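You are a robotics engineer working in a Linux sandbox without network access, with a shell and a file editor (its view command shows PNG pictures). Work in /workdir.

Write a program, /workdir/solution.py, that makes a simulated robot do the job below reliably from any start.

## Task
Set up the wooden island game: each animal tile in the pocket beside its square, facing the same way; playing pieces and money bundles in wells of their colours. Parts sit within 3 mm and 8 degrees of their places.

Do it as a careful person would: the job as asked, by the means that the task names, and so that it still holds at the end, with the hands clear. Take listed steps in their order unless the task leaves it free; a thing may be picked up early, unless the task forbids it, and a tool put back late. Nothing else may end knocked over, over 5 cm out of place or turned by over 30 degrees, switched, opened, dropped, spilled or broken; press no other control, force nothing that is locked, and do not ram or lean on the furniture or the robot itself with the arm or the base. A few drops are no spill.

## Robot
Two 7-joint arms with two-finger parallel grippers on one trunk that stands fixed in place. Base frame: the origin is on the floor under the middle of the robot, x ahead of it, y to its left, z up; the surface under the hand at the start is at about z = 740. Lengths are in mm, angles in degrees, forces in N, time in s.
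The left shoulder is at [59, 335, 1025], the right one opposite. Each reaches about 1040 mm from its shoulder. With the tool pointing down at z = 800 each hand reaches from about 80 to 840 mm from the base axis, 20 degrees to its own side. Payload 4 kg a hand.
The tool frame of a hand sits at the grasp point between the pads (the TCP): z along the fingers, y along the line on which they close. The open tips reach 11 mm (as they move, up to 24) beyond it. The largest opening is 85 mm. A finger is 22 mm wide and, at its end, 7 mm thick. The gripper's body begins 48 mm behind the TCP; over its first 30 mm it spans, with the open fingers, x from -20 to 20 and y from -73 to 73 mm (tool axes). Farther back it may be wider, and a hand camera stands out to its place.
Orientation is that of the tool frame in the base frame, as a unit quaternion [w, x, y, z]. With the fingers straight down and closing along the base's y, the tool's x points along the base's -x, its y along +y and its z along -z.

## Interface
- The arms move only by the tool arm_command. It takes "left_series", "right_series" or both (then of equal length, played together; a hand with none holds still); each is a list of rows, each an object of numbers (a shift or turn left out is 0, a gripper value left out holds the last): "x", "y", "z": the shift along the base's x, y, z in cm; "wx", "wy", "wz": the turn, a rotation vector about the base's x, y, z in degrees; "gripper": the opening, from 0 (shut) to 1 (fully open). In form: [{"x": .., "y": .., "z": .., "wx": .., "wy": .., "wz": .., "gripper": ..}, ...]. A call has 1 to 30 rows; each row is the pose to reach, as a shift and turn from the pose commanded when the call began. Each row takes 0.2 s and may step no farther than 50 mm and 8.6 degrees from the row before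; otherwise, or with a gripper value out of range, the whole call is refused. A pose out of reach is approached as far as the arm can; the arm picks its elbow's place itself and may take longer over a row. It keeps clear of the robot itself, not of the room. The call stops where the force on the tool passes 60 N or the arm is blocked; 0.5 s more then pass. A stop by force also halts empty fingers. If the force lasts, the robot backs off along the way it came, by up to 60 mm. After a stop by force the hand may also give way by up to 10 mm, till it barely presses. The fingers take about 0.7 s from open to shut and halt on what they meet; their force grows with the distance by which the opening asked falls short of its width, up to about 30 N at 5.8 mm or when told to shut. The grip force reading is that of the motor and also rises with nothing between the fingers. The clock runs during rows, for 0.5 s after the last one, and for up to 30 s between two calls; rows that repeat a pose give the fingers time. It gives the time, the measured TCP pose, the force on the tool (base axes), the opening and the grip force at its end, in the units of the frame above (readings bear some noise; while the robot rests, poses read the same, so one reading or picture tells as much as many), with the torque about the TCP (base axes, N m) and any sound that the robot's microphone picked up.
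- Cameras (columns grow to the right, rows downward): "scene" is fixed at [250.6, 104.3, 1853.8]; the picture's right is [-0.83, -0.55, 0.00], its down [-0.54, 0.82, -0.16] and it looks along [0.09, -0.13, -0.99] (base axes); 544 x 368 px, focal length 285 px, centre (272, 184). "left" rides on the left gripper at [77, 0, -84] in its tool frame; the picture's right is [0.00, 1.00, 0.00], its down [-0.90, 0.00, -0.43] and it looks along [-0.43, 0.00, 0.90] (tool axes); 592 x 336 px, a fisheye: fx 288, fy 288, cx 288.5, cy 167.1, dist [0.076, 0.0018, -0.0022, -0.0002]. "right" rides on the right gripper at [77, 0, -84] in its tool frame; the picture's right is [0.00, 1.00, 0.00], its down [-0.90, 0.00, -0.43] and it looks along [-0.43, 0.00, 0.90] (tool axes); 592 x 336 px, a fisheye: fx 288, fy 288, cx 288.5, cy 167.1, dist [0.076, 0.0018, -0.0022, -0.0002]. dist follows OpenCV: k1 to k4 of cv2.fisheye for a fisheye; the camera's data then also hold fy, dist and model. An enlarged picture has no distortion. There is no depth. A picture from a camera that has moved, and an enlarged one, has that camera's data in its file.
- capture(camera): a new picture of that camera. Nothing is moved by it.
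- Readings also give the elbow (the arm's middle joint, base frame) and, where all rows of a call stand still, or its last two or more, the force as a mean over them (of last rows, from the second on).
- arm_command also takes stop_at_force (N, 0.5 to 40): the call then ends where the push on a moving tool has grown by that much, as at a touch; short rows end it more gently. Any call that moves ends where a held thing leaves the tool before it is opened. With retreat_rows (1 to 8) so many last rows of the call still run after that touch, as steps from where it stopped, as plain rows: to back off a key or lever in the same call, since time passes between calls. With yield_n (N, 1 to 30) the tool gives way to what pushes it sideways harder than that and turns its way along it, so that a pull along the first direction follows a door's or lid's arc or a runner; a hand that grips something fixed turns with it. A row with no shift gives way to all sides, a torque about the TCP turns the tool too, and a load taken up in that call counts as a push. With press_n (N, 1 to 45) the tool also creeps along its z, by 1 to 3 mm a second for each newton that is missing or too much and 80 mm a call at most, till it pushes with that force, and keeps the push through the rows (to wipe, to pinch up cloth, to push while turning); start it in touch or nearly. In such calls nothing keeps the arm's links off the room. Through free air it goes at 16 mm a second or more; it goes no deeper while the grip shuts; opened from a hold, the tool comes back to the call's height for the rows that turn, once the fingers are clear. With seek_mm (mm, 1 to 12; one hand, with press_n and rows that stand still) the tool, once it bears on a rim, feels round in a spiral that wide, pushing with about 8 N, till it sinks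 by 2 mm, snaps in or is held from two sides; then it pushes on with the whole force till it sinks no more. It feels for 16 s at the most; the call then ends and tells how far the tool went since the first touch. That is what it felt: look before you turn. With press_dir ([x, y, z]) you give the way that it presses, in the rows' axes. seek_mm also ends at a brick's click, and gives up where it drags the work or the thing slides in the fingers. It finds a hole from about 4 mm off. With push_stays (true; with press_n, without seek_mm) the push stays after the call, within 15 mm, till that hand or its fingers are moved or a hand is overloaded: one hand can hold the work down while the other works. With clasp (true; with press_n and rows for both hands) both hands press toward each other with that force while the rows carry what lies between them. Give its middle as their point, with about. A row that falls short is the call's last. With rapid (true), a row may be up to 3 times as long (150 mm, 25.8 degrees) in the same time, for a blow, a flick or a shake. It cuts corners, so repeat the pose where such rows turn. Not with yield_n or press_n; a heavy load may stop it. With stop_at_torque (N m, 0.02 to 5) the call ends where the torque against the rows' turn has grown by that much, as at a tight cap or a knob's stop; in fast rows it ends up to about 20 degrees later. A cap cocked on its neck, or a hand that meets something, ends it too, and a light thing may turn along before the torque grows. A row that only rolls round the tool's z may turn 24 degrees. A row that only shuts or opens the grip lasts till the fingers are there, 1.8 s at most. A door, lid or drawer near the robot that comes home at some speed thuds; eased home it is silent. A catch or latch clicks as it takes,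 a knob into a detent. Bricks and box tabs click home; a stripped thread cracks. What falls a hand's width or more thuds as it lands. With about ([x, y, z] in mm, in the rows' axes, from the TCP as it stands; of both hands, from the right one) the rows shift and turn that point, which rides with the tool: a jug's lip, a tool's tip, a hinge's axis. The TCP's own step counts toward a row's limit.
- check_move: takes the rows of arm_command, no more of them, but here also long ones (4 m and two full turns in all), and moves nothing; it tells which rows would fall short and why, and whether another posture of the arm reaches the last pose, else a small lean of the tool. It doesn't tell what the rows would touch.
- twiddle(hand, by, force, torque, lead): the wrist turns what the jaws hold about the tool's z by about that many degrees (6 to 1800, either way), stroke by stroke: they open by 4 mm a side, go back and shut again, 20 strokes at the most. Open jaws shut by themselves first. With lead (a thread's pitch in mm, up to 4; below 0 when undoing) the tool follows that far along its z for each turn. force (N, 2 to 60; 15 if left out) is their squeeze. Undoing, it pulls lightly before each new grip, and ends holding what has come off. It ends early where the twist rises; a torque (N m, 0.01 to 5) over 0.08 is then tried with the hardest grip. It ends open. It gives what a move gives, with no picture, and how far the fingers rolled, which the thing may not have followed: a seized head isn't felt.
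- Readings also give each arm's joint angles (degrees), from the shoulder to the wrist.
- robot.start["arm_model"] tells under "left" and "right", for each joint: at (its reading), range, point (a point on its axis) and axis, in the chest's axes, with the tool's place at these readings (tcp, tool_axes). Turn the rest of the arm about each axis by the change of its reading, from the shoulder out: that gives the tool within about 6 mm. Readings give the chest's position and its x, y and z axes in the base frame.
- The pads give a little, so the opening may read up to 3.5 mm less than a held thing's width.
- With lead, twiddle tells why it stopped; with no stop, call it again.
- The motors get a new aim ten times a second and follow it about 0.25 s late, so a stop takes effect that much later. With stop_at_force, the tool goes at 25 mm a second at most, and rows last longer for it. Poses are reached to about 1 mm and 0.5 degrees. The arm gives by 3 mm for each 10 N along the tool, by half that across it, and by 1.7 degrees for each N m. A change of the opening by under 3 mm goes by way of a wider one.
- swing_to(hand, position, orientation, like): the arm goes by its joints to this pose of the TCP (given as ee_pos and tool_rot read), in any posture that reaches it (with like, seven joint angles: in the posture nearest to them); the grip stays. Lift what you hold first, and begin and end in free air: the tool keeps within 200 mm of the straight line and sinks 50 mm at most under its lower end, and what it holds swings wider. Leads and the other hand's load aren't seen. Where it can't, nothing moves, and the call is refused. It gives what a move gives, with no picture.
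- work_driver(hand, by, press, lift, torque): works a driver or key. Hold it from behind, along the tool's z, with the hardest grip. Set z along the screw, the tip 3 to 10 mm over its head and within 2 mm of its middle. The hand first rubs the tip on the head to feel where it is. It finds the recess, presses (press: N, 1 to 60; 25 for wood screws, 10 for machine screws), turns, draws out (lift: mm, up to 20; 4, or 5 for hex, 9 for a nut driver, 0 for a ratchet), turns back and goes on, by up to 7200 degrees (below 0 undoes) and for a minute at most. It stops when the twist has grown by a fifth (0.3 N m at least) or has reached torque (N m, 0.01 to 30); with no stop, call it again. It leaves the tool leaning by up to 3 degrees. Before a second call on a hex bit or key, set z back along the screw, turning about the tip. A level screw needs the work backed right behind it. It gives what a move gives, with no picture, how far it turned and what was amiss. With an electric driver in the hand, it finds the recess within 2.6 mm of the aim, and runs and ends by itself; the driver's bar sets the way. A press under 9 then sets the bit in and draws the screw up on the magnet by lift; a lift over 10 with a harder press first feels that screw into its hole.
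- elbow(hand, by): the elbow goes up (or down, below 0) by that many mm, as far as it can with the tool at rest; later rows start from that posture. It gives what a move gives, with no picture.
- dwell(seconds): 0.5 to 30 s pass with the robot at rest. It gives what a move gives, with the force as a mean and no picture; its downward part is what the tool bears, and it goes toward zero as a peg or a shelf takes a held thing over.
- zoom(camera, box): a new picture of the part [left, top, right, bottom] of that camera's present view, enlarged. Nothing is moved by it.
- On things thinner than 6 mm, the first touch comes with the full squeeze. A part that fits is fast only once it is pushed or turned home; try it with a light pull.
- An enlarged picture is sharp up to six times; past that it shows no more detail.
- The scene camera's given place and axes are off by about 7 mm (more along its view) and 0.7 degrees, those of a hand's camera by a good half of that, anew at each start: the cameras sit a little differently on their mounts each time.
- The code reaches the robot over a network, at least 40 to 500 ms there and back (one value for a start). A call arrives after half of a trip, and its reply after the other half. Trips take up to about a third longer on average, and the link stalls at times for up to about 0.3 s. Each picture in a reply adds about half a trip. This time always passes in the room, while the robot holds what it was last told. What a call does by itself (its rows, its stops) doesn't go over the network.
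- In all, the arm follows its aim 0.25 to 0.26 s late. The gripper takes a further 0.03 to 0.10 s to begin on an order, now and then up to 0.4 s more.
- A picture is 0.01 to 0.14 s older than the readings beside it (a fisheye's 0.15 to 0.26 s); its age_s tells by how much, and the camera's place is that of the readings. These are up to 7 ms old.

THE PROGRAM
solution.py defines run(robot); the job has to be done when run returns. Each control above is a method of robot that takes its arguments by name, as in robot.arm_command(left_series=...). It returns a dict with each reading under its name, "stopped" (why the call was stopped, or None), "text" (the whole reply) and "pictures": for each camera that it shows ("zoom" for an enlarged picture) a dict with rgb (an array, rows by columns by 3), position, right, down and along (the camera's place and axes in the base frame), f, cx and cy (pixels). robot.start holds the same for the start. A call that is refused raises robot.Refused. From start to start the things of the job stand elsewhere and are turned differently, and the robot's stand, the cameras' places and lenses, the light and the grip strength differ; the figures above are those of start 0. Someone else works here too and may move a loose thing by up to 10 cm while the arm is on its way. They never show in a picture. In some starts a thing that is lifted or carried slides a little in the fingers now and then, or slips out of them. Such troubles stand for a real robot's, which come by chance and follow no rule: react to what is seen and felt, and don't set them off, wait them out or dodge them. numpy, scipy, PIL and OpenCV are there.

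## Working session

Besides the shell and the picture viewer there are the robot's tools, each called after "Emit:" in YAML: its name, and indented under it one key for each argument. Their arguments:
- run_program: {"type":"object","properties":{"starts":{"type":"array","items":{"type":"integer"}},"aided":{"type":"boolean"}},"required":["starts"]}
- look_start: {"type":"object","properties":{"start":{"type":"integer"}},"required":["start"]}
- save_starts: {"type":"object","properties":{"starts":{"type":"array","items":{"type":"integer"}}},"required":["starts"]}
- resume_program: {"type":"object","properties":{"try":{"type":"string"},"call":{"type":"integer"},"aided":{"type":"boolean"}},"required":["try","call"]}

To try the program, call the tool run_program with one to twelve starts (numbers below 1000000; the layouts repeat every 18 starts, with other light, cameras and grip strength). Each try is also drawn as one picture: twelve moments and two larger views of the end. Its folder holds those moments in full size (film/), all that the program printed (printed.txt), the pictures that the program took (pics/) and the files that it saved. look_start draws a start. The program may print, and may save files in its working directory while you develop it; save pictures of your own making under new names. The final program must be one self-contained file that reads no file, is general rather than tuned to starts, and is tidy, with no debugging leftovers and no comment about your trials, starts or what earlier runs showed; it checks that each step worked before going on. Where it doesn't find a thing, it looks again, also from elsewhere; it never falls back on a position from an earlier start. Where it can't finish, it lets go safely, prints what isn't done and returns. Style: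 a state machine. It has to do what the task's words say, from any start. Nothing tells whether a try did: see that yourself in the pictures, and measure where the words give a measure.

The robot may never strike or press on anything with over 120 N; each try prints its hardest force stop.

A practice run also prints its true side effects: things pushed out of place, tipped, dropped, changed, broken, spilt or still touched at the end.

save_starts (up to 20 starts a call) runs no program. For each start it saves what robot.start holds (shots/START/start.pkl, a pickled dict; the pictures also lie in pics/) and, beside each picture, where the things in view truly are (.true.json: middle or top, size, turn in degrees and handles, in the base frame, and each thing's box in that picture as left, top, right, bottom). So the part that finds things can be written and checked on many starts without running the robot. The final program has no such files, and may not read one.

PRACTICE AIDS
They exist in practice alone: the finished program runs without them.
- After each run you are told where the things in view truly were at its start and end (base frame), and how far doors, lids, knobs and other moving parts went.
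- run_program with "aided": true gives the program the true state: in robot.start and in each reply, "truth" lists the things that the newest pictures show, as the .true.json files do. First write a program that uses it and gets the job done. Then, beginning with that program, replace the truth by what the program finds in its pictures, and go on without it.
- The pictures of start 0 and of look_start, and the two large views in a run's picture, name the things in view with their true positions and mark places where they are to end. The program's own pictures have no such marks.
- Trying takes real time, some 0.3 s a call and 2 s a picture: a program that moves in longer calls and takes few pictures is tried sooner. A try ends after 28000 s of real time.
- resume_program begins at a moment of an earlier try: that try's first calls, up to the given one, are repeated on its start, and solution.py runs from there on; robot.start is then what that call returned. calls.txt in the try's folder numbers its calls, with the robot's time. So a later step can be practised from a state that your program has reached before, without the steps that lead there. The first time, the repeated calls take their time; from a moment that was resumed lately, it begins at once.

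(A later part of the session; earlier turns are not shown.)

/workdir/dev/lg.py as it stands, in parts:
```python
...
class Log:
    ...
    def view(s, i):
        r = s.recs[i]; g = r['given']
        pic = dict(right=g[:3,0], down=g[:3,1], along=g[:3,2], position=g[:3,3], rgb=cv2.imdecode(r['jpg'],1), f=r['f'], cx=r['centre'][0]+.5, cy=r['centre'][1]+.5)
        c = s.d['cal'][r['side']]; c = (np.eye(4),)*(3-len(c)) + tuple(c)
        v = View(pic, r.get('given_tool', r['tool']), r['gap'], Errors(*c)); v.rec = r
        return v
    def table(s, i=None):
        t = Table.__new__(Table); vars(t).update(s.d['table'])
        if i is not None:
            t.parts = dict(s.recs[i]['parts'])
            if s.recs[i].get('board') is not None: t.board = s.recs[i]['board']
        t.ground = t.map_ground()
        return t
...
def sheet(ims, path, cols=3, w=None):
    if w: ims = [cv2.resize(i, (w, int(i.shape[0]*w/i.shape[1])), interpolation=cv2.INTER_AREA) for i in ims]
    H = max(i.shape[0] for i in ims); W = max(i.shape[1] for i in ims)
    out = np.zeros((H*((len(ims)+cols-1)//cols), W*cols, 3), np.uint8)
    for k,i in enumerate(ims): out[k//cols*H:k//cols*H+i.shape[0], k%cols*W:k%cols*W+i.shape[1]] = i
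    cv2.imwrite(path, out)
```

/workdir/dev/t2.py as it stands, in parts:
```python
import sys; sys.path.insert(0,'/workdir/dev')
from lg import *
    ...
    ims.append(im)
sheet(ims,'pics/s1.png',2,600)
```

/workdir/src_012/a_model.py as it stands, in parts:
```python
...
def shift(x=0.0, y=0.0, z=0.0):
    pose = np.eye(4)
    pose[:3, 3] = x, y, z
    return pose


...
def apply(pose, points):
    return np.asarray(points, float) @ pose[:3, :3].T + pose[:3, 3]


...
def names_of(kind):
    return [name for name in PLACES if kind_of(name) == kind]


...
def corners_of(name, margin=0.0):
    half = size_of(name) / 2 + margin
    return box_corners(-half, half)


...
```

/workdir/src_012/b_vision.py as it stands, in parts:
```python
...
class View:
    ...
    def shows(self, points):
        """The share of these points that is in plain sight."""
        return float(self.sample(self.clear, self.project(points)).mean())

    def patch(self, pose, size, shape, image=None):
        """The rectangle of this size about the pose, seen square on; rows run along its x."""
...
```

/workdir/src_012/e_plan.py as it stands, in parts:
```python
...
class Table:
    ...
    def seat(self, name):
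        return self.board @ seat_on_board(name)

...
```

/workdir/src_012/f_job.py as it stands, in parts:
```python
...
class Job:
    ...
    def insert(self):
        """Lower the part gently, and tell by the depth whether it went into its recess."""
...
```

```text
truly, at the start (base frame, mm): pink moth tile middle [525.0, 371.0, 755.0], turned -94.0 degrees; purple squid tile middle [534.0, -303.0, 755.0], turned -96.0 degrees; blue whale tile middle [368.0, 283.0, 755.0], turned 106.0 degrees; green turtle tile middle [445.0, -253.0, 755.0], turned -87.0 degrees; orange carp tile middle [445.0, 293.0, 755.0], turned -90.0 degrees; grey heron tile middle [322.0, -294.0, 754.0], turned 88.0 degrees; yellow fish tile middle [489.0, -428.0, 746.0], turned -90.0 degrees; teal starfish tile middle [335.0, 370.0, 755.0], turned 115.0 degrees; red beetle tile middle [445.0, -331.0, 755.0], turned -92.0 degrees; beige crab tile middle [525.0, 293.0, 755.0], turned -93.0 degrees; brown snail tile middle [415.0, 397.0, 755.0], turned 139.0 degrees; black hen tile middle [343.0, -431.0, 746.0], turned -10.0 degrees; red playing piece middle [731.0, -55.0, 760.0], turned -40.0 degrees; yellow playing piece middle [656.0, 266.0, 769.0], turned 110.0 degrees; green playing piece middle [775.0, -323.0, 760.0], turned 15.0 degrees; blue playing piece middle [515.0, 436.0, 760.0], turned -16.0 degrees
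truly, at the end (base frame, mm): pink moth tile middle [388.0, 198.0, 758.0], turned -90.0 degrees; purple squid tile middle [388.0, 137.0, 758.0], turned -90.0 degrees; blue whale tile middle [388.0, 75.0, 758.0], turned -90.0 degrees; green turtle tile middle [387.0, 12.0, 758.0], turned -90.0 degrees; orange carp tile middle [388.0, -50.0, 758.0], turned -90.0 degrees; grey heron tile middle [513.0, -165.0, 758.0], turned 0.0 degrees; yellow fish tile middle [638.0, -158.0, 758.0], turned 90.0 degrees; teal starfish tile middle [639.0, -96.0, 758.0], turned 90.0 degrees; red beetle tile middle [638.0, -34.0, 758.0], turned 90.0 degrees; beige crab tile middle [638.0, 28.0, 758.0], turned 90.0 degrees; brown snail tile middle [638.0, 90.0, 758.0], turned 90.0 degrees; black hen tile middle [512.0, 205.0, 758.0], turned 180.0 degrees; red playing piece middle [427.0, -121.0, 772.0], turned -12.0 degrees; yellow playing piece middle [429.0, -166.0, 772.0], turned 109.0 degrees; green playing piece middle [384.0, -122.0, 772.0], turned 16.0 degrees; blue playing piece middle [385.0, -166.0, 772.0], turned -15.0 degrees
2.6 -51.1]
 999.4    boardfit (513.2 20.2 755.9 yaw 0.3 tilt 0.0) 0.97 0.95 429
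 999.4    boardfit (513.1 20.2 755.9 yaw 0.3 tilt 0.0) 0.97 0.95 374
 999.4    SEATED purple money bundle 
1002.5    rows 8 True  off [1.2 -1.7 -0.7] gap 85.3 F [0.4 0.3 0.7]
1003.6    view 89 right f 422 j [37.9 42.8 -20.9 87.0 17.5 53.4 -64.4]
1003.6    boardfit (513.1 20.4 755.5 yaw 0.3 tilt 0.0) 1.00 0.99 260
1003.6    boardfit (513.1 20.4 755.5 yaw 0.3 tilt 0.0) 1.00 0.99 244
1003.6    SEATED blue whale tile err [-0.1 -1.2 0.2]
1005.4    rows 2 True  off [1.7 0.3 -0.1] gap 85.3 F [-0.6 0.1 0.0]
1007.9    swing True right [623.1 91.1 899.7] off [0.6 -0.7 -0.4]
1009.2    rows 3 True  off [-0.3 -3.8 1.5] gap 85.3 F [0.2 0.8 0.2]
1010.4    view 90 right f 423 j [33.2 58.9 -17.5 51.9 25.5 63.4 -51.5]
1010.4    boardfit (513.1 20.4 755.8 yaw 0.3 tilt 0.0) 0.96 0.91 196
1010.4    boardfit (513.1 20.3 755.7 yaw 0.4 tilt 0.0) 0.94 0.89 148
1010.4    SEATED brown snail tile err [-0.3 1.2 0.2]
1013.4    rows 8 True  off [-1.3 -0.2 0.3] gap 85.3 F [-0.4 0.1 0.9]
1014.5    view 91 right f 422 j [33.8 55.6 -22.8 59.2 20.1 68.7 -54.9]
1014.5    boardfit (513.1 20.3 755.7 yaw 0.3 tilt 0.0) 0.97 0.94 404
1014.5    boardfit (513.1 20.3 755.7 yaw 0.3 tilt 0.0) 0.97 0.94 344
1014.5    SEATED blue money bundle 
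1016.2    rows 2 True  off [1.3 -1.6 -0.4] gap 85.3 F [-0.7 0.2 0.1]
1021.2    swing True right [350.0 -520.0 1019.7] off [-0.1 0.3 0.1]
1025.6    swing True left [390.1 135.6 899.7] off [0.1 0.0 -0.2]
1026.9    rows 3 True  off [1.3 0.2 -0.1] gap 85.2 F [0.0 0.6 -0.5]
1028.0    view 92 left f 424 j [21.1 27.9 -12.5 114.8 9.5 38.3 -39.9]
1028.0    boardfit (513.8 21.7 755.2 yaw 0.3 tilt 0.0) 1.00 0.98 241
1028.0    boardfit (513.8 21.7 755.2 yaw 0.3 tilt 0.0) 1.00 0.98 226
1028.0    SEATED pink moth tile err [-0.1 1.1 0.2]
1028.0    boardfit (513.7 21.7 755.3 yaw 0.3 tilt 0.0) 1.00 0.99 229
1028.0    SEATED purple squid tile err [0.2 0.1 0.2]
1031.4    rows 9 True  off [-2.4 -0.3 0.9] gap 85.2 F [0.1 0.8 -0.5]
1032.6    view 93 left f 423 j [7.4 35.8 -11.7 98.3 9.4 46.8 -23.7]
1032.6    boardfit (514.4 20.5 755.4 yaw 0.3 tilt 0.0) 1.00 0.99 164
1032.6    boardfit (514.5 20.5 755.5 yaw 0.3 tilt 0.0) 1.00 0.99 176
1032.6    SEATED black hen tile err [1.4 0.5 0.2]
1032.6 FINISH green money bundle try 1 #529 real 2296
1034.2    rows 2 True  off [-1.1 -0.6 0.8] gap 85.2 F [0.4 -0.2 -0.1]
1037.9    swing True left [350.0 520.0 1019.7] off [-0.3 0.2 -0.3]
1037.9 END done 20 tries {} real 2302

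start 14: the program ran to its end; ended at 1101 s after 536 calls; force stops 0; side effects: none; picture: runs/012_start14/film.png
truly, at the start (base frame, mm): pink moth tile middle [475.0, 371.0, 755.0], turned -94.0 degrees; purple squid tile middle [477.0, -271.0, 755.0], turned -60.0 degrees; blue whale tile middle [312.0, 304.0, 755.0], turned 58.0 degrees; green turtle tile middle [365.0, -269.0, 755.0], turned -103.0 degrees; orange carp tile middle [395.0, 293.0, 755.0], turned -90.0 degrees; grey heron tile middle [285.0, -246.0, 755.0], turned 12.0 degrees; yellow fish tile middle [462.0, -380.0, 753.0], turned -177.0 degrees; teal starfish tile middle [342.0, 439.0, 751.0], turned 49.0 degrees; red beetle tile middle [395.0, -331.0, 755.0], turned -92.0 degrees; beige crab tile middle [475.0, 293.0, 755.0], turned -93.0 degrees; brown snail tile middle [395.0, 371.0, 755.0], turned -89.0 degrees; black hen tile middle [338.0, -396.0, 751.0], turned -121.0 degrees; red playing piece middle [725.0, 94.0, 760.0], turned 47.0 degrees; yellow playing piece middle [776.0, 69.0, 760.0], turned -31.0 degrees; green playing piece middle [466.0, -460.0, 760.0], turned -162.0 degrees; blue playing piece middle [707.0, 229.0, 760.0], turned -65.0 degrees
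truly, at the end (base frame, mm): pink moth tile middle [339.0, 198.0, 758.0], turned -90.0 degrees; purple squid tile middle [338.0, 136.0, 758.0], turned -90.0 degrees; blue whale tile middle [338.0, 74.0, 758.0], turned -90.0 degrees; green turtle tile middle [338.0, 12.0, 758.0], turned -90.0 degrees; orange carp tile middle [338.0, -50.0, 758.0], turned -90.0 degrees; grey heron tile middle [463.0, -165.0, 758.0], turned 0.0 degrees; yellow fish tile middle [588.0, -158.0, 758.0], turned 90.0 degrees; teal starfish tile middle [588.0, -96.0, 758.0], turned 90.0 degrees; red beetle tile middle [588.0, -34.0, 758.0], turned 90.0 degrees; beige crab tile middle [588.0, 28.0, 758.0], turned 90.0 degrees; brown snail tile middle [588.0, 90.0, 758.0], turned 90.0 degrees; black hen tile middle [463.0, 204.0, 758.0], turned 180.0 degrees; red playing piece middle [378.0, -121.0, 772.0], turned 47.0 degrees; yellow playing piece middle [378.0, -165.0, 772.0], turned -2.0 degrees; green playing piece middle [334.0, -120.0, 772.0], turned -163.0 degrees; blue playing piece middle [334.0, -165.0, 772.0], turned -65.0 degrees
money bundle 
1056.1    rows 2 True  off [-0.1 -0.0 0.1] gap 84.8 F [-0.1 -0.6 0.3]
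1062.4    swing True right [340.6 73.4 899.5] off [-0.5 -0.3 0.0]
1063.8    rows 3 True  off [0.3 -0.8 0.1] gap 84.8 F [-0.4 0.0 -1.3]
1065.0    view 92 right f 424 j [44.5 38.9 -16.6 93.6 13.6 49.5 -66.7]
1065.0    boardfit (462.7 19.4 755.6 yaw 0.0 tilt 0.0) 1.00 0.99 265
1065.0    boardfit (462.7 19.4 755.6 yaw 0.0 tilt 0.0) 1.00 0.99 242
1065.0    SEATED blue whale tile err [-0.3 -0.7 0.0]
1066.9    rows 2 True  off [-0.8 -0.3 0.2] gap 84.8 F [0.6 0.5 0.6]
1070.2    swing True right [590.3 89.4 899.5] off [0.9 -0.1 -0.9]
1071.5    rows 3 True  off [0.6 0.7 -0.2] gap 84.8 F [0.0 0.4 -0.3]
1072.8    view 93 right f 423 j [33.3 63.0 -16.4 41.0 14.9 77.4 -44.3]
1072.8    boardfit (462.6 19.8 755.6 yaw 0.1 tilt 0.0) 0.95 0.91 219
1072.8    boardfit (462.6 19.8 755.6 yaw 0.1 tilt 0.0) 0.95 0.91 181
1072.8    SEATED brown snail tile err [-0.5 -0.0 0.0]
1075.9    rows 8 True  off [0.5 0.2 -0.0] gap 84.8 F [-0.3 -0.3 0.3]
1077.1    view 94 right f 424 j [37.8 50.3 -18.1 69.4 15.5 62.6 -56.9]
1077.1    boardfit (462.4 19.7 755.7 yaw 0.0 tilt 0.0) 0.95 0.93 351
1077.1    boardfit (462.4 19.7 755.7 yaw 0.0 tilt 0.0) 0.94 0.93 307
1077.1    SEATED blue money bundle 
1077.1    boardfit (462.4 19.7 755.7 yaw 0.1 tilt 0.0) 0.95 0.93 340
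1077.1    SEATED purple squid tile err [-0.7 -0.4 0.0]
1079.0    rows 2 True  off [0.8 1.1 1.4] gap 84.8 F [0.8 -0.5 0.8]
1084.2    swing True right [350.0 -520.0 1019.5] off [-0.2 0.1 -0.4]
1088.1    swing True left [339.9 197.6 899.5] off [-0.3 -0.1 -0.0]
1089.5    rows 3 True  off [-0.6 0.4 -0.2] gap 84.8 F [-0.5 -0.6 0.2]
1090.8    view 95 left f 422 j [10.7 21.7 -18.3 127.8 12.6 32.3 -38.9]
1090.8    boardfit (463.4 19.9 755.1 yaw 0.0 tilt 0.0) 1.00 0.99 191
1090.8    boardfit (463.4 19.9 755.1 yaw 0.0 tilt 0.0) 1.00 0.99 159
1090.8    SEATED pink moth tile err [-0.7 -0.2 0.0]
1093.8    rows 8 True  off [0.0 0.3 -0.5] gap 84.8 F [-0.6 -0.8 -0.9]
1095.1    view 96 left f 424 j [5.5 32.4 -16.5 107.0 13.0 42.6 -29.6]
1095.1    boardfit (463.3 19.7 755.3 yaw 0.0 tilt 0.0) 1.00 0.99 200
1095.1    boardfit (463.3 19.7 755.3 yaw 0.0 tilt 0.0) 1.00 0.99 190
1095.1    SEATED black hen tile err [0.1 0.7 0.0]
1095.1 FINISH purple money bundle try 1 #534 real 2372
1096.9    rows 2 True  off [0.4 -0.0 0.3] gap 84.8 F [-0.6 -0.2 -0.5]
1100.6    swing True left [350.0 520.0 1019.5] off [-0.3 0.4 0.4]
1100.6 END done 20 tries {'blue playing piece': 1.5} real 2376

start 15: the program ran to its end; ended at 1123 s after 564 calls; force stops 0; side effects: none; picture: runs/012_start15/film.png
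truly, at the start (base frame, mm): pink moth tile middle [425.0, 371.0, 755.0], turned -94.0 degrees; purple squid tile middle [425.0, -253.0, 755.0], turned -88.0 degrees; blue whale tile middle [261.0, 317.0, 755.0], turned -120.0 degrees; green turtle tile middle [345.0, -253.0, 755.0], turned -87.0 degrees; orange carp tile middle [345.0, 293.0, 755.0], turned -90.0 degrees; grey heron tile middle [265.0, -253.0, 755.0], turned -89.0 degrees; yellow fish tile middle [371.0, -398.0, 746.0], turned -85.0 degrees; teal starfish tile middle [265.0, 406.0, 755.0], turned 52.0 degrees; red beetle tile middle [345.0, -331.0, 755.0], turned -92.0 degrees; beige crab tile middle [513.0, 339.0, 755.0], turned -122.0 degrees; brown snail tile middle [348.0, 360.0, 755.0], turned -126.0 degrees; black hen tile middle [317.0, -472.0, 746.0], turned -40.0 degrees; red playing piece middle [439.0, -434.0, 760.0], turned 171.0 degrees; yellow playing piece middle [683.0, 60.0, 760.0], turned 159.0 degrees; green playing piece middle [432.0, -400.0, 748.0], turned 1.0 degrees; blue playing piece middle [413.0, 315.0, 769.0], turned -76.0 degrees
truly, at the end (base frame, mm): pink moth tile middle [288.0, 198.0, 758.0], turned -90.0 degrees; purple squid tile middle [288.0, 136.0, 758.0], turned -90.0 degrees; blue whale tile middle [288.0, 74.0, 758.0], turned -90.0 degrees; green turtle tile middle [288.0, 12.0, 758.0], turned -90.0 degrees; orange carp tile middle [289.0, -50.0, 758.0], turned -90.0 degrees; grey heron tile middle [413.0, -165.0, 758.0], turned 0.0 degrees; yellow fish tile middle [538.0, -158.0, 758.0], turned 90.0 degrees; teal starfish tile middle [538.0, -96.0, 758.0], turned 90.0 degrees; red beetle tile middle [538.0, -34.0, 758.0], turned 90.0 degrees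; beige crab tile middle [538.0, 28.0, 758.0], turned 90.0 degrees; brown snail tile middle [538.0, 91.0, 758.0], turned 90.0 degrees; black hen tile middle [413.0, 205.0, 758.0], turned -180.0 degrees; red playing piece middle [328.0, -120.0, 772.0], turned 169.0 degrees; yellow playing piece middle [328.0, -165.0, 772.0], turned 130.0 degrees; green playing piece middle [284.0, -121.0, 772.0], turned -165.0 degrees; blue playing piece middle [284.0, -165.0, 772.0], turned -76.0 degrees
20.3 755.6 yaw -0.0 tilt 0.0) 0.95 0.92 346
1077.8    NOT SEATED purple money bundle 
1077.8    boardfit (412.6 20.3 755.6 yaw -0.0 tilt 0.0) 0.95 0.92 379
1077.8    SEATED blue whale tile err [-0.3 0.3 0.1]
1079.4    rows 2 True  off [-0.9 0.6 0.7] gap 84.9 F [0.2 -0.4 -0.3]
1084.8    swing True right [412.6 34.8 899.6] off [0.1 0.4 0.0]
1086.1    rows 3 True  off [0.3 1.5 0.7] gap 84.9 F [0.2 0.2 0.2]
1087.2    view 93 right f 427 j [35.0 43.7 -18.1 91.0 16.9 48.1 30.1]
1087.2    boardfit (412.6 20.2 755.5 yaw -0.0 tilt 0.0) 0.96 0.94 284
1087.2    boardfit (412.6 20.2 755.5 yaw -0.1 tilt 0.0) 0.96 0.94 279
1087.2    SEATED blue money bundle 
1087.2    boardfit (412.6 20.2 755.5 yaw -0.1 tilt 0.0) 0.96 0.95 259
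1087.2    SEATED purple money bundle 
1089.0    rows 2 True  off [-0.1 1.2 1.8] gap 84.9 F [0.7 0.0 0.9]
1094.0    swing True right [540.3 90.1 899.6] off [-0.4 0.3 -0.5]
1095.3    rows 3 True  off [-0.2 0.3 -0.4] gap 84.9 F [-0.1 -0.3 -0.2]
1096.5    view 94 right f 422 j [32.9 57.1 -20.6 55.5 18.1 70.1 -51.0]
1096.5    boardfit (412.3 20.8 755.7 yaw -0.0 tilt 0.0) 0.94 0.91 245
1096.5    boardfit (412.3 20.8 755.7 yaw -0.0 tilt 0.0) 0.94 0.92 216
1096.5    SEATED brown snail tile err [-0.7 -0.3 0.1]
1098.0    rows 2 True  off [-0.6 -0.2 0.4] gap 84.9 F [-0.4 -0.1 -0.8]
1103.0    swing True right [350.0 -520.0 1019.6] off [-0.3 -0.4 -0.1]
1107.4    swing True left [290.0 136.9 899.6] off [0.2 0.0 -0.4]
1108.7    rows 3 True  off [-1.0 -0.1 -0.5] gap 85.4 F [0.2 -0.4 0.0]
1109.8    view 95 left f 422 j [24.2 21.1 -20.1 129.4 14.0 31.5 -55.3]
1109.8    boardfit (412.6 20.1 755.2 yaw -0.1 tilt 0.0) 0.94 0.84 206
1109.8    boardfit (412.6 20.1 755.2 yaw -0.1 tilt 0.0) 0.94 0.86 195
1109.8    SEATED purple squid tile err [-0.2 0.3 0.1]
1109.8    boardfit (412.6 20.1 755.2 yaw -0.1 tilt 0.0) 0.94 0.84 199
1109.8    SEATED pink moth tile err [-0.1 0.3 0.1]
1116.4    rows 9 True  off [-1.7 0.5 -1.1] gap 85.4 F [0.2 -0.2 0.4]
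1117.6    view 96 left f 420 j [5.7 28.0 -18.5 116.3 14.3 37.8 -33.8]
1117.6    boardfit (412.5 20.1 755.6 yaw -0.1 tilt 0.0) 1.00 0.99 197
1117.6    boardfit (412.5 20.1 755.6 yaw -0.1 tilt 0.0) 1.00 0.99 179
1117.6    SEATED black hen tile err [-0.3 0.1 0.1]
1117.6 FINISH purple money bundle try 1 #562 real 2347
1119.3    rows 2 True  off [-1.6 0.7 -0.5] gap 85.4 F [0.3 -0.7 1.5]
1122.9    swing True left [350.0 520.0 1019.6] off [-0.2 0.7 0.3]
1122.9 END done 20 tries {'green playing piece': 2.0, 'pink money bundle': 2} real 2353

start 16: the program ran to its end; ended at 1102 s after 530 calls; force stops 0; side effects: none; picture: runs/012_start16/film.png
truly, at the start (base frame, mm): pink moth tile middle [451.0, 583.0, 746.0], turned 173.0 degrees; purple squid tile middle [425.0, -153.0, 755.0], turned -88.0 degrees; blue whale tile middle [213.0, 376.0, 752.0], turned -174.0 degrees; green turtle tile middle [345.0, -153.0, 755.0], turned -87.0 degrees; orange carp tile middle [345.0, 393.0, 755.0], turned -90.0 degrees; grey heron tile middle [265.0, -153.0, 755.0], turned -89.0 degrees; yellow fish tile middle [529.0, -223.0, 755.0], turned -118.0 degrees; teal starfish tile middle [250.0, 463.0, 755.0], turned -88.0 degrees; red beetle tile middle [345.0, -231.0, 755.0], turned -92.0 degrees; beige crab tile middle [425.0, 393.0, 755.0], turned -93.0 degrees; brown snail tile middle [325.0, 567.0, 746.0], turned -113.0 degrees; black hen tile middle [265.0, -291.0, 746.0], turned 86.0 degrees; red playing piece middle [665.0, -36.0, 760.0], turned 39.0 degrees; yellow playing piece middle [622.0, 31.0, 760.0], turned -9.0 degrees; green playing piece middle [373.0, -326.0, 760.0], turned 145.0 degrees; blue playing piece middle [622.0, 304.0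, 760.0], turned -100.0 degrees
truly, at the end (base frame, mm): pink moth tile middle [288.0, 298.0, 758.0], turned -90.0 degrees; purple squid tile middle [288.0, 236.0, 758.0], turned -90.0 degrees; blue whale tile middle [287.0, 174.0, 758.0], turned -90.0 degrees; green turtle tile middle [288.0, 112.0, 758.0], turned -90.0 degrees; orange carp tile middle [288.0, 50.0, 758.0], turned -90.0 degrees; grey heron tile middle [413.0, -64.0, 758.0], turned 0.0 degrees; yellow fish tile middle [539.0, -58.0, 758.0], turned 90.0 degrees; teal starfish tile middle [538.0, 4.0, 758.0], turned 90.0 degrees; red beetle tile middle [538.0, 66.0, 758.0], turned 90.0 degrees; beige crab tile middle [537.0, 128.0, 758.0], turned 90.0 degrees; brown snail tile middle [538.0, 189.0, 758.0], turned 90.0 degrees; black hen tile middle [412.0, 305.0, 758.0], turned 180.0 degrees; red playing piece middle [327.0, -21.0, 772.0], turned 39.0 degrees; yellow playing piece middle [328.0, -66.0, 772.0], turned -9.0 degrees; green playing piece middle [284.0, -21.0, 772.0], turned 143.0 degrees; blue playing piece middle [283.0, -65.0, 772.0], turned -101.0 degrees
    SEATED orange carp tile err [0.1 0.2 0.3]
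1071.7    boardfit (413.2 120.0 755.7 yaw -0.1 tilt 0.0) 0.95 0.94 338
1071.7    SEATED pink money bundle 
1074.9    rows 7 True  off [1.0 -2.3 0.8] gap 85.0 F [0.2 -0.7 0.3]
1076.2    view 89 left f 426 j [28.9 35.4 -15.4 99.6 12.2 46.6 -50.1]
1076.2    boardfit (413.0 120.1 755.6 yaw -0.1 tilt 0.0) 0.96 0.95 381
1076.2    boardfit (413.0 120.1 755.6 yaw -0.1 tilt 0.0) 0.96 0.95 375
1076.2    SEATED red playing piece err [0.9 0.2 0.3]
1076.2    boardfit (413.0 120.1 755.6 yaw -0.1 tilt 0.0) 0.96 0.95 330
1076.2    SEATED green money bundle 
1079.6    rows 8 True  off [0.9 -0.4 0.3] gap 85.0 F [-0.1 0.3 -0.2]
1080.9    view 90 left f 425 j [26.8 48.5 -14.0 72.4 12.0 60.6 -42.2]
1080.9    boardfit (412.9 119.9 755.7 yaw -0.1 tilt 0.0) 1.00 0.99 236
1080.9    boardfit (412.9 119.9 755.8 yaw -0.1 tilt 0.0) 1.00 0.99 214
1080.9    SEATED teal starfish tile err [-0.2 -0.3 0.3]
1082.7    rows 2 True  off [0.3 -0.3 1.0] gap 85.0 F [-1.0 0.3 -0.8]
1085.2    swing True left [286.4 -20.9 899.8] off [-0.4 0.3 0.6]
1086.4    rows 2 True  off [-0.9 0.8 -1.2] gap 85.0 F [-0.4 0.1 0.0]
1087.7    view 91 left f 420 j [40.8 31.0 -23.0 107.6 16.7 44.7 -72.9]
1087.7    boardfit (412.8 120.1 755.7 yaw -0.1 tilt 0.0) 1.00 0.99 226
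1087.7    boardfit (412.8 120.1 755.7 yaw -0.1 tilt 0.0) 1.00 0.99 229
1087.7    SEATED green playing piece err [-0.4 0.3 0.3]
1087.7    boardfit (412.8 120.1 755.7 yaw -0.1 tilt 0.0) 1.00 0.99 228
1087.7    SEATED yellow playing piece err [-0.4 1.2 0.3]
1087.7    boardfit (412.8 120.1 755.7 yaw -0.1 tilt 0.0) 1.00 0.99 229
1087.7    SEATED blue playing piece err [0.6 0.3 0.3]
1089.7    rows 1 True  off [-1.7 0.6 -0.4] gap 85.0 F [0.3 0.8 -0.6]
1092.8    swing True left [540.2 -58.1 899.8] off [-0.2 -0.3 -0.6]
1094.1    rows 3 True  off [-0.3 -0.3 -0.5] gap 85.0 F [-0.3 -0.3 0.5]
1095.4    view 92 left f 422 j [30.1 54.0 -19.8 62.0 17.3 66.8 -49.1]
1095.4    boardfit (412.9 119.8 756.0 yaw -0.1 tilt 0.0) 1.00 0.99 172
1095.4    boardfit (412.9 119.8 756.0 yaw -0.1 tilt 0.0) 1.00 0.99 159
1095.4    SEATED grey heron tile err [-0.3 -1.2 0.3]
1095.4    boardfit (412.9 119.8 756.0 yaw -0.1 tilt 0.0) 1.00 0.99 127
1095.4    SEATED yellow fish tile err [-1.3 -0.3 0.3]
1095.4 FINISH pink money bundle try 1 #528 real 2300
1097.2    rows 2 True  off [-1.6 -1.5 -0.4] gap 85.0 F [0.5 0.6 -0.8]
1102.1    swing True left [350.0 520.0 1019.8] off [0.3 0.3 -0.0]
1102.1 END done 20 tries {'blue whale tile': 3} real 2307

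start 17: the program ran to its end; ended at 1006 s after 501 calls; force stops 0; side effects: none; picture: runs/012_start17/film.png
truly, at the start (base frame, mm): pink moth tile middle [424.0, 496.0, 746.0], turned -5.0 degrees; purple squid tile middle [422.0, -286.0, 755.0], turned -15.0 degrees; blue whale tile middle [265.0, 293.0, 755.0], turned -92.0 degrees; green turtle tile middle [345.0, -253.0, 755.0], turned -87.0 degrees; orange carp tile middle [345.0, 293.0, 755.0], turned -90.0 degrees; grey heron tile middle [265.0, -253.0, 755.0], turned -89.0 degrees; yellow fish tile middle [447.0, -459.0, 746.0], turned -153.0 degrees; teal starfish tile middle [265.0, 371.0, 755.0], turned -92.0 degrees; red beetle tile middle [319.0, -441.0, 746.0], turned -171.0 degrees; beige crab tile middle [425.0, 293.0, 755.0], turned -93.0 degrees; brown snail tile middle [345.0, 371.0, 755.0], turned -89.0 degrees; black hen tile middle [268.0, -355.0, 755.0], turned -40.0 degrees; red playing piece middle [609.0, 29.0, 760.0], turned 178.0 degrees; yellow playing piece middle [588.0, 291.0, 769.0], turned 67.0 degrees; green playing piece middle [480.0, -283.0, 769.0], turned -56.0 degrees; blue playing piece middle [634.0, 148.0, 760.0], turned 117.0 degrees
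truly, at the end (base frame, mm): pink moth tile middle [287.0, 198.0, 758.0], turned -90.0 degrees; purple squid tile middle [288.0, 136.0, 758.0], turned -90.0 degrees; blue whale tile middle [288.0, 74.0, 758.0], turned -90.0 degrees; green turtle tile middle [287.0, 12.0, 758.0], turned -90.0 degrees; orange carp tile middle [288.0, -49.0, 758.0], turned -90.0 degrees; grey heron tile middle [413.0, -165.0, 758.0], turned 0.0 degrees; yellow fish tile middle [538.0, -158.0, 758.0], turned 90.0 degrees; teal starfish tile middle [537.0, -96.0, 758.0], turned 90.0 degrees; red beetle tile middle [538.0, -34.0, 758.0], turned 90.0 degrees; beige crab tile middle [537.0, 28.0, 758.0], turned 90.0 degrees; brown snail tile middle [538.0, 90.0, 758.0], turned 90.0 degrees; black hen tile middle [413.0, 206.0, 758.0], turned -180.0 degrees; red playing piece middle [328.0, -121.0, 772.0], turned 178.0 degrees; yellow playing piece middle [329.0, -166.0, 772.0], turned 67.0 degrees; green playing piece middle [284.0, -120.0, 772.0], turned -55.0 degrees; blue playing piece middle [284.0, -166.0, 772.0], turned 116.0 degrees
9 19.8 755.7 yaw 0.2 tilt 0.0) 0.95 0.94 264
 971.8    SEATED pink money bundle 
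 971.8    boardfit (412.9 19.8 755.6 yaw 0.2 tilt 0.0) 0.96 0.94 247
 971.8    SEATED green money bundle 
 973.5    rows 2 True  off [-0.9 0.7 -1.9] gap 84.7 F [-0.4 0.1 -0.2]
 978.6    swing True left [540.8 -33.8 900.0] off [-0.2 0.2 -0.4]
 979.8    rows 3 True  off [0.0 -1.4 0.1] gap 84.7 F [0.5 0.3 -0.4]
 981.0    view 84 left f 423 j [27.5 52.2 -20.5 66.1 17.7 64.6 -48.2]
 981.0    boardfit (412.4 19.4 756.1 yaw 0.2 tilt 0.0) 0.97 0.94 265
 981.0    boardfit (412.5 19.4 756.1 yaw 0.2 tilt 0.0) 0.96 0.93 253
 981.0    SEATED teal starfish tile err [0.9 -0.2 0.5]
 981.0    boardfit (412.5 19.4 756.2 yaw 0.2 tilt 0.0) 0.97 0.94 231
 981.0    SEATED red beetle tile err [-0.3 -0.2 0.5]
 982.5    rows 2 True  off [-0.1 0.7 0.3] gap 84.7 F [-0.2 -0.2 0.2]
 987.2    swing True left [350.0 520.0 1020.0] off [-0.7 0.1 0.3]
 991.6    swing True right [330.6 -121.9 900.0] off [-0.3 0.2 0.4]
 992.7    rows 2 True  off [-0.3 0.9 -0.1] gap 85.2 F [0.5 0.0 -0.3]
 993.8    view 85 right f 422 j [25.1 22.5 -15.8 121.5 9.7 37.1 -47.6]
 993.8    boardfit (412.5 20.4 755.7 yaw 0.2 tilt 0.0) 0.94 0.90 233
 993.8    boardfit (412.6 20.3 755.7 yaw 0.2 tilt 0.0) 0.94 0.89 254
 993.8    SEATED blue playing piece err [0.1 0.9 0.5]
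 993.8    boardfit (412.6 20.3 755.7 yaw 0.2 tilt 0.0) 0.94 0.88 252
 993.8    SEATED green playing piece err [-0.0 -1.1 0.5]
 993.8    boardfit (412.5 20.3 755.7 yaw 0.2 tilt 0.0) 0.94 0.89 241
 993.8    SEATED grey heron tile err [0.1 0.3 0.5]
 993.8    boardfit (412.6 20.3 755.7 yaw 0.2 tilt 0.0) 0.94 0.88 253
 993.8    SEATED red playing piece err [-0.0 0.1 0.5]
 993.8    boardfit (412.6 20.3 755.7 yaw 0.2 tilt 0.0) 0.94 0.89 251
 993.8    SEATED yellow playing piece err [-0.9 1.1 0.5]
 995.8    rows 1 True  off [-1.1 -0.8 -0.2] gap 85.2 F [0.6 -0.2 1.0]
 998.0    swing True right [540.7 -157.3 900.0] off [0.2 -0.3 -0.5]
 999.3    rows 3 True  off [1.0 0.4 -0.1] gap 85.2 F [0.3 0.5 0.0]
1000.4    view 86 right f 425 j [9.5 40.8 -16.4 89.5 13.4 51.5 -30.6]
1000.4    boardfit (412.3 19.7 756.3 yaw 0.2 tilt 0.0) 1.00 0.99 215
1000.4    boardfit (412.2 19.7 756.3 yaw 0.2 tilt 0.0) 1.00 0.99 168
1000.4    SEATED yellow fish tile err [-0.1 0.2 0.5]
1000.4 FINISH pink money bundle try 1 #499 real 2245
1001.9    rows 2 True  off [0.5 -0.0 0.6] gap 85.2 F [-0.5 -0.3 0.8]
1005.6    swing True right [350.0 -520.0 1020.0] off [-0.0 0.1 -0.0]
1005.6 END done 20 tries {} real 2250
```

```bash
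cd /workdir; ls runs/012_start1 runs/012_start1/film; for k in 1 2 4 5 8 9 11 12 14 15 16 17; do echo "== $k"; cut -c1-150 runs/012_start$k/printed.txt | awk '/REVIEW/{r=1} !r && /NOT SEATED|STOP|TEXT|SEARCH|NONE|RELAY|CHECK|RECOVER|FIND_|SET_ASIDE|REFUSED|CRASH|STOCK /{print} /MISS/{m++} END{print "misses",m}' | grep -v TAKE_STOCK; done
```

```text
runs/012_start1:
calls.txt
film
film.png
log.pkl
pics
printed.txt
solution.py

runs/012_start1/film:
00_0s.png
01_28s.png
02_72s.png
03_102s.png
04_165s.png
05_208s.png
06_290s.png
07_369s.png
08_457s.png
09_567s.png
10_785s.png
11_914s.png
== 1
 114.2    STOCK missing [] bad []
 192.6    STOP #83 arm_command stopped in row 11 (right hand): the held thing left the tool; the commanded pose is now the measured one
 192.6 RECOVER green turtle tile try 1 #83 real 835
 195.1 FIND_AGAIN green turtle tile try 1 #85 real 838
misses 
== 2
 115.5    STOCK missing [] bad []
 376.0    REFUSED swing_to it found no way there; nothing moved
misses 3
== 4
 120.9    STOCK missing [] bad []
 323.3    STOP #140 arm_command stopped in row 20 (right hand): the held thing left the tool; the commanded pose is now the measured one
 323.3 RECOVER black hen tile try 1 #140 real 980
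 325.7 FIND_AGAIN black hen tile try 1 #142 real 983
 563.2    STOP #260 arm_command stopped in row 24 (right hand): the held thing left the tool; the commanded pose is now the measured one
 563.2 RECOVER yellow fish tile try 1 #260 real 1357
 565.7 FIND_AGAIN yellow fish tile try 1 #262 real 1360
 579.8    NOT SEATED yellow fish tile err [1.8 -1.6 -3.7]
misses 
== 5
 117.4    STOCK missing [] bad []
 502.5    STOP #254 arm_command stopped in row 19 (left hand): the held thing left the tool; the commanded pose is now the measured one
 502.5 RECOVER brown snail tile try 1 #254 real 1309
 504.9 FIND_AGAIN brown snail tile try 1 #256 real 1311
misses 1
== 8
 111.8    STOCK missing ['blue playing piece'] bad [('green playing piece', 'err [3.3 -3.0 -8.5]')]
 651.5    plan left head -0 pitch 65 [-19.0 0.0 1.2] w 18.0 gap 31.0 cost 6.4 RELAY (410.0 -300.0 760.5 yaw -60.0 tilt 0.0) 2.4s
 666.4    plan left head -0 pitch 65 [-19.0 0.1 1.2] w 18.0 gap 25.0 cost 5.3 RELAY (635.0 400.0 760.5 yaw 30.0 tilt 0.0) 8.5s
 737.8    plan left head -0 pitch 65 [-19.0 0.0 1.2] w 18.0 gap 31.0 cost 4.7 RELAY (410.0 -300.0 760.5 yaw -60.0 tilt 0.0) 12.9s
misses 4
== 9
 122.7    STOCK missing [] bad []
misses 
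== 11
 123.1    STOCK missing [] bad []
 300.5    STOP #139 arm_command stopped in row 12 (left hand): the held thing left the tool; the commanded pose is now the measured one
 300.5 RECOVER orange carp tile try 1 #139 real 1019
 303.0 FIND_AGAIN orange carp tile try 1 #141 real 1021
 327.4 SEARCH orange carp tile try 1 #151 real 1067
 525.5    STOP #234 arm_command stopped in row 23 (left hand): the held thing left the tool; the commanded pose is now the measured one
 525.5 RECOVER beige crab tile try 1 #234 real 1410
 528.0 FIND_AGAIN beige crab tile try 1 #236 real 1412
misses 4
== 12
 121.3    STOCK missing [] bad []
misses 3
== 14
 126.5    STOCK missing [] bad []
 735.2    boardfit NONE
 735.2 FIND_BOARD blue playing piece try 1 #339 real 1755
 743.9    boardfit NONE
 743.9 FIND_BOARD blue playing piece try 1 #346 real 1776
 752.9    boardfit NONE
 752.9 FIND_BOARD blue playing piece try 1 #353 real 1798
 756.3    boardfit NONE
 756.3 FIND_BOARD blue playing piece try 1 #356 real 1810
 756.3 SET_ASIDE blue playing piece try 1 #356 real 1810
 756.3    plan left head 240 pitch 0 [0.0 -0.0 7.9] w 18.0 gap 31.0 cost 1.3 RELAY (410.0 -250.0 769.0 yaw 0.0 tilt 0.0) 0.5s
misses 
== 15
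 124.9    STOCK missing [] bad []
 654.8    plan right head 180 pitch -90 [-17.6 0.0 -10.0] w 18.0 gap 31.0 cost 1.6 RELAY (610.0 0.0 748.6 yaw 0.1 tilt 90.0) 2.2s
 671.5    plan right head 180 pitch -90 [-17.6 0.0 -10.0] w 18.0 gap 31.0 cost 0.8 RELAY (610.0 0.0 748.6 yaw 2.3 tilt 90.0) 0.9s
 694.6    plan right head -0 pitch 65 [-19.0 0.0 1.2] w 18.0 gap 31.0 cost 4.6 RELAY (410.0 300.0 769.1 yaw 90.0 tilt 0.0) 9.7s
 710.7    plan right head 0 pitch 65 [-19.0 -0.0 1.2] w 18.0 gap 31.0 cost 5.0 RELAY (410.0 -475.0 760.1 yaw 90.0 tilt 0.0) 4.8s
 901.8    NOT SEATED pink money bundle 
misses 3
== 16
 124.8    STOCK missing [] bad []
 231.2    REFUSED swing_to it found no way there; nothing moved
 239.6    REFUSED swing_to it found no way there; nothing moved
 239.6    REFUSED swing_to it found no way there; nothing moved
misses 3
== 17
 121.8    STOCK missing [] bad [('yellow playing piece', 'err [4.8 4.8 -8.5]')]
 728.0    plan left head -0 pitch 65 [-19.0 0.0 1.2] w 18.0 gap 31.0 cost 4.4 RELAY (410.0 -400.0 760.5 yaw -60.0 tilt 0.0) 15.4s
misses 1
```

```bash
cd /workdir && python3 - <<'E'
import cv2,glob
im=cv2.imread('runs/012_start1/film.png'); print(im.shape)
for f in sorted(glob.glob('runs/012_start1/film/*'))[-1:]: print(cv2.imread(f).shape)
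import os; print(len(os.listdir('runs/012_start1/pics')))
E
du -sh runs; df -h . | tail -1
```

```text
(1000, 1280, 3)
(400, 640, 3)
186
2.4G	runs
/dev/vda        252G  3.9G   78G   5% /
```

View /workdir/runs/012_start1/film.png

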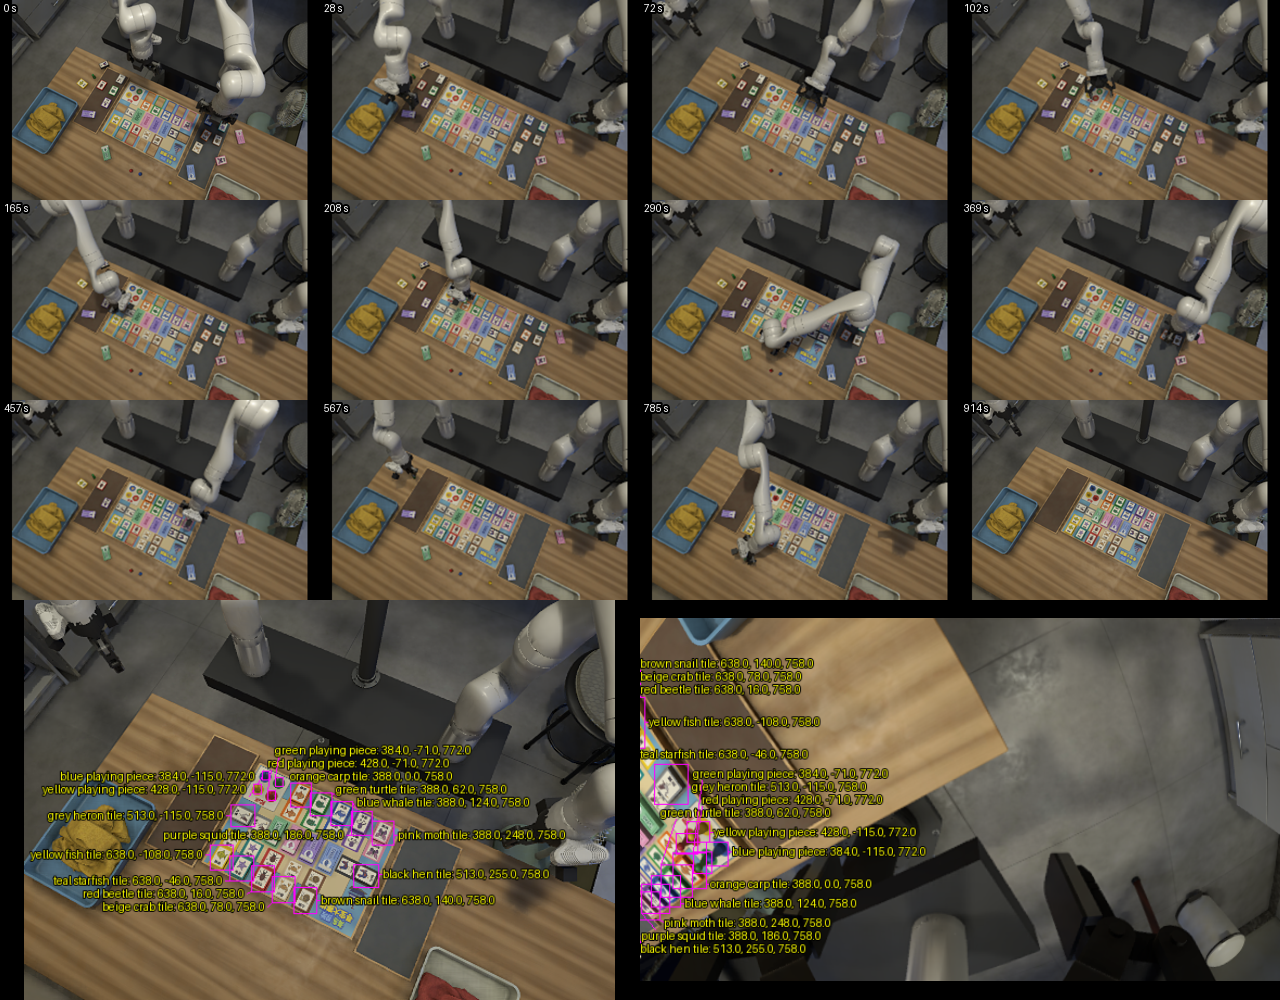

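```bash
cd /workdir && cat > dev/t3.py <<'E'
import sys; sys.path.insert(0,'/workdir/dev')
from lg import *
ims=[]
for run in sys.argv[1:]:
    L=Log('runs/'+run); T=L.table()
    best=max(range(len(L.recs)-14,len(L.recs)),key=lambda i:(len(L.recs[i]['done'])==20)*np.mean([L.view(i).shows(apply(T.seat(n),corners_of(n))) for n in names_of('bundle')]))
    v=L.view(best)
    p=v.patch(T.board@shift(z=12),(130,250),(260,500),v.rgb)
    im=np.ascontiguousarray(np.uint8(np.clip(p*1.3,0,255))[...,::-1]); cv2.putText(im,run,(5,18),0,0.6,(255,255,255),2); ims.append(im)
sheet(ims,'pics/s1.png',3)
E
python3 dev/t3.py $(for k in 1 2 4 5 8 9 11 12 14 15 16 17; do echo 012_start$k; done)
```

```text
(no output)
```

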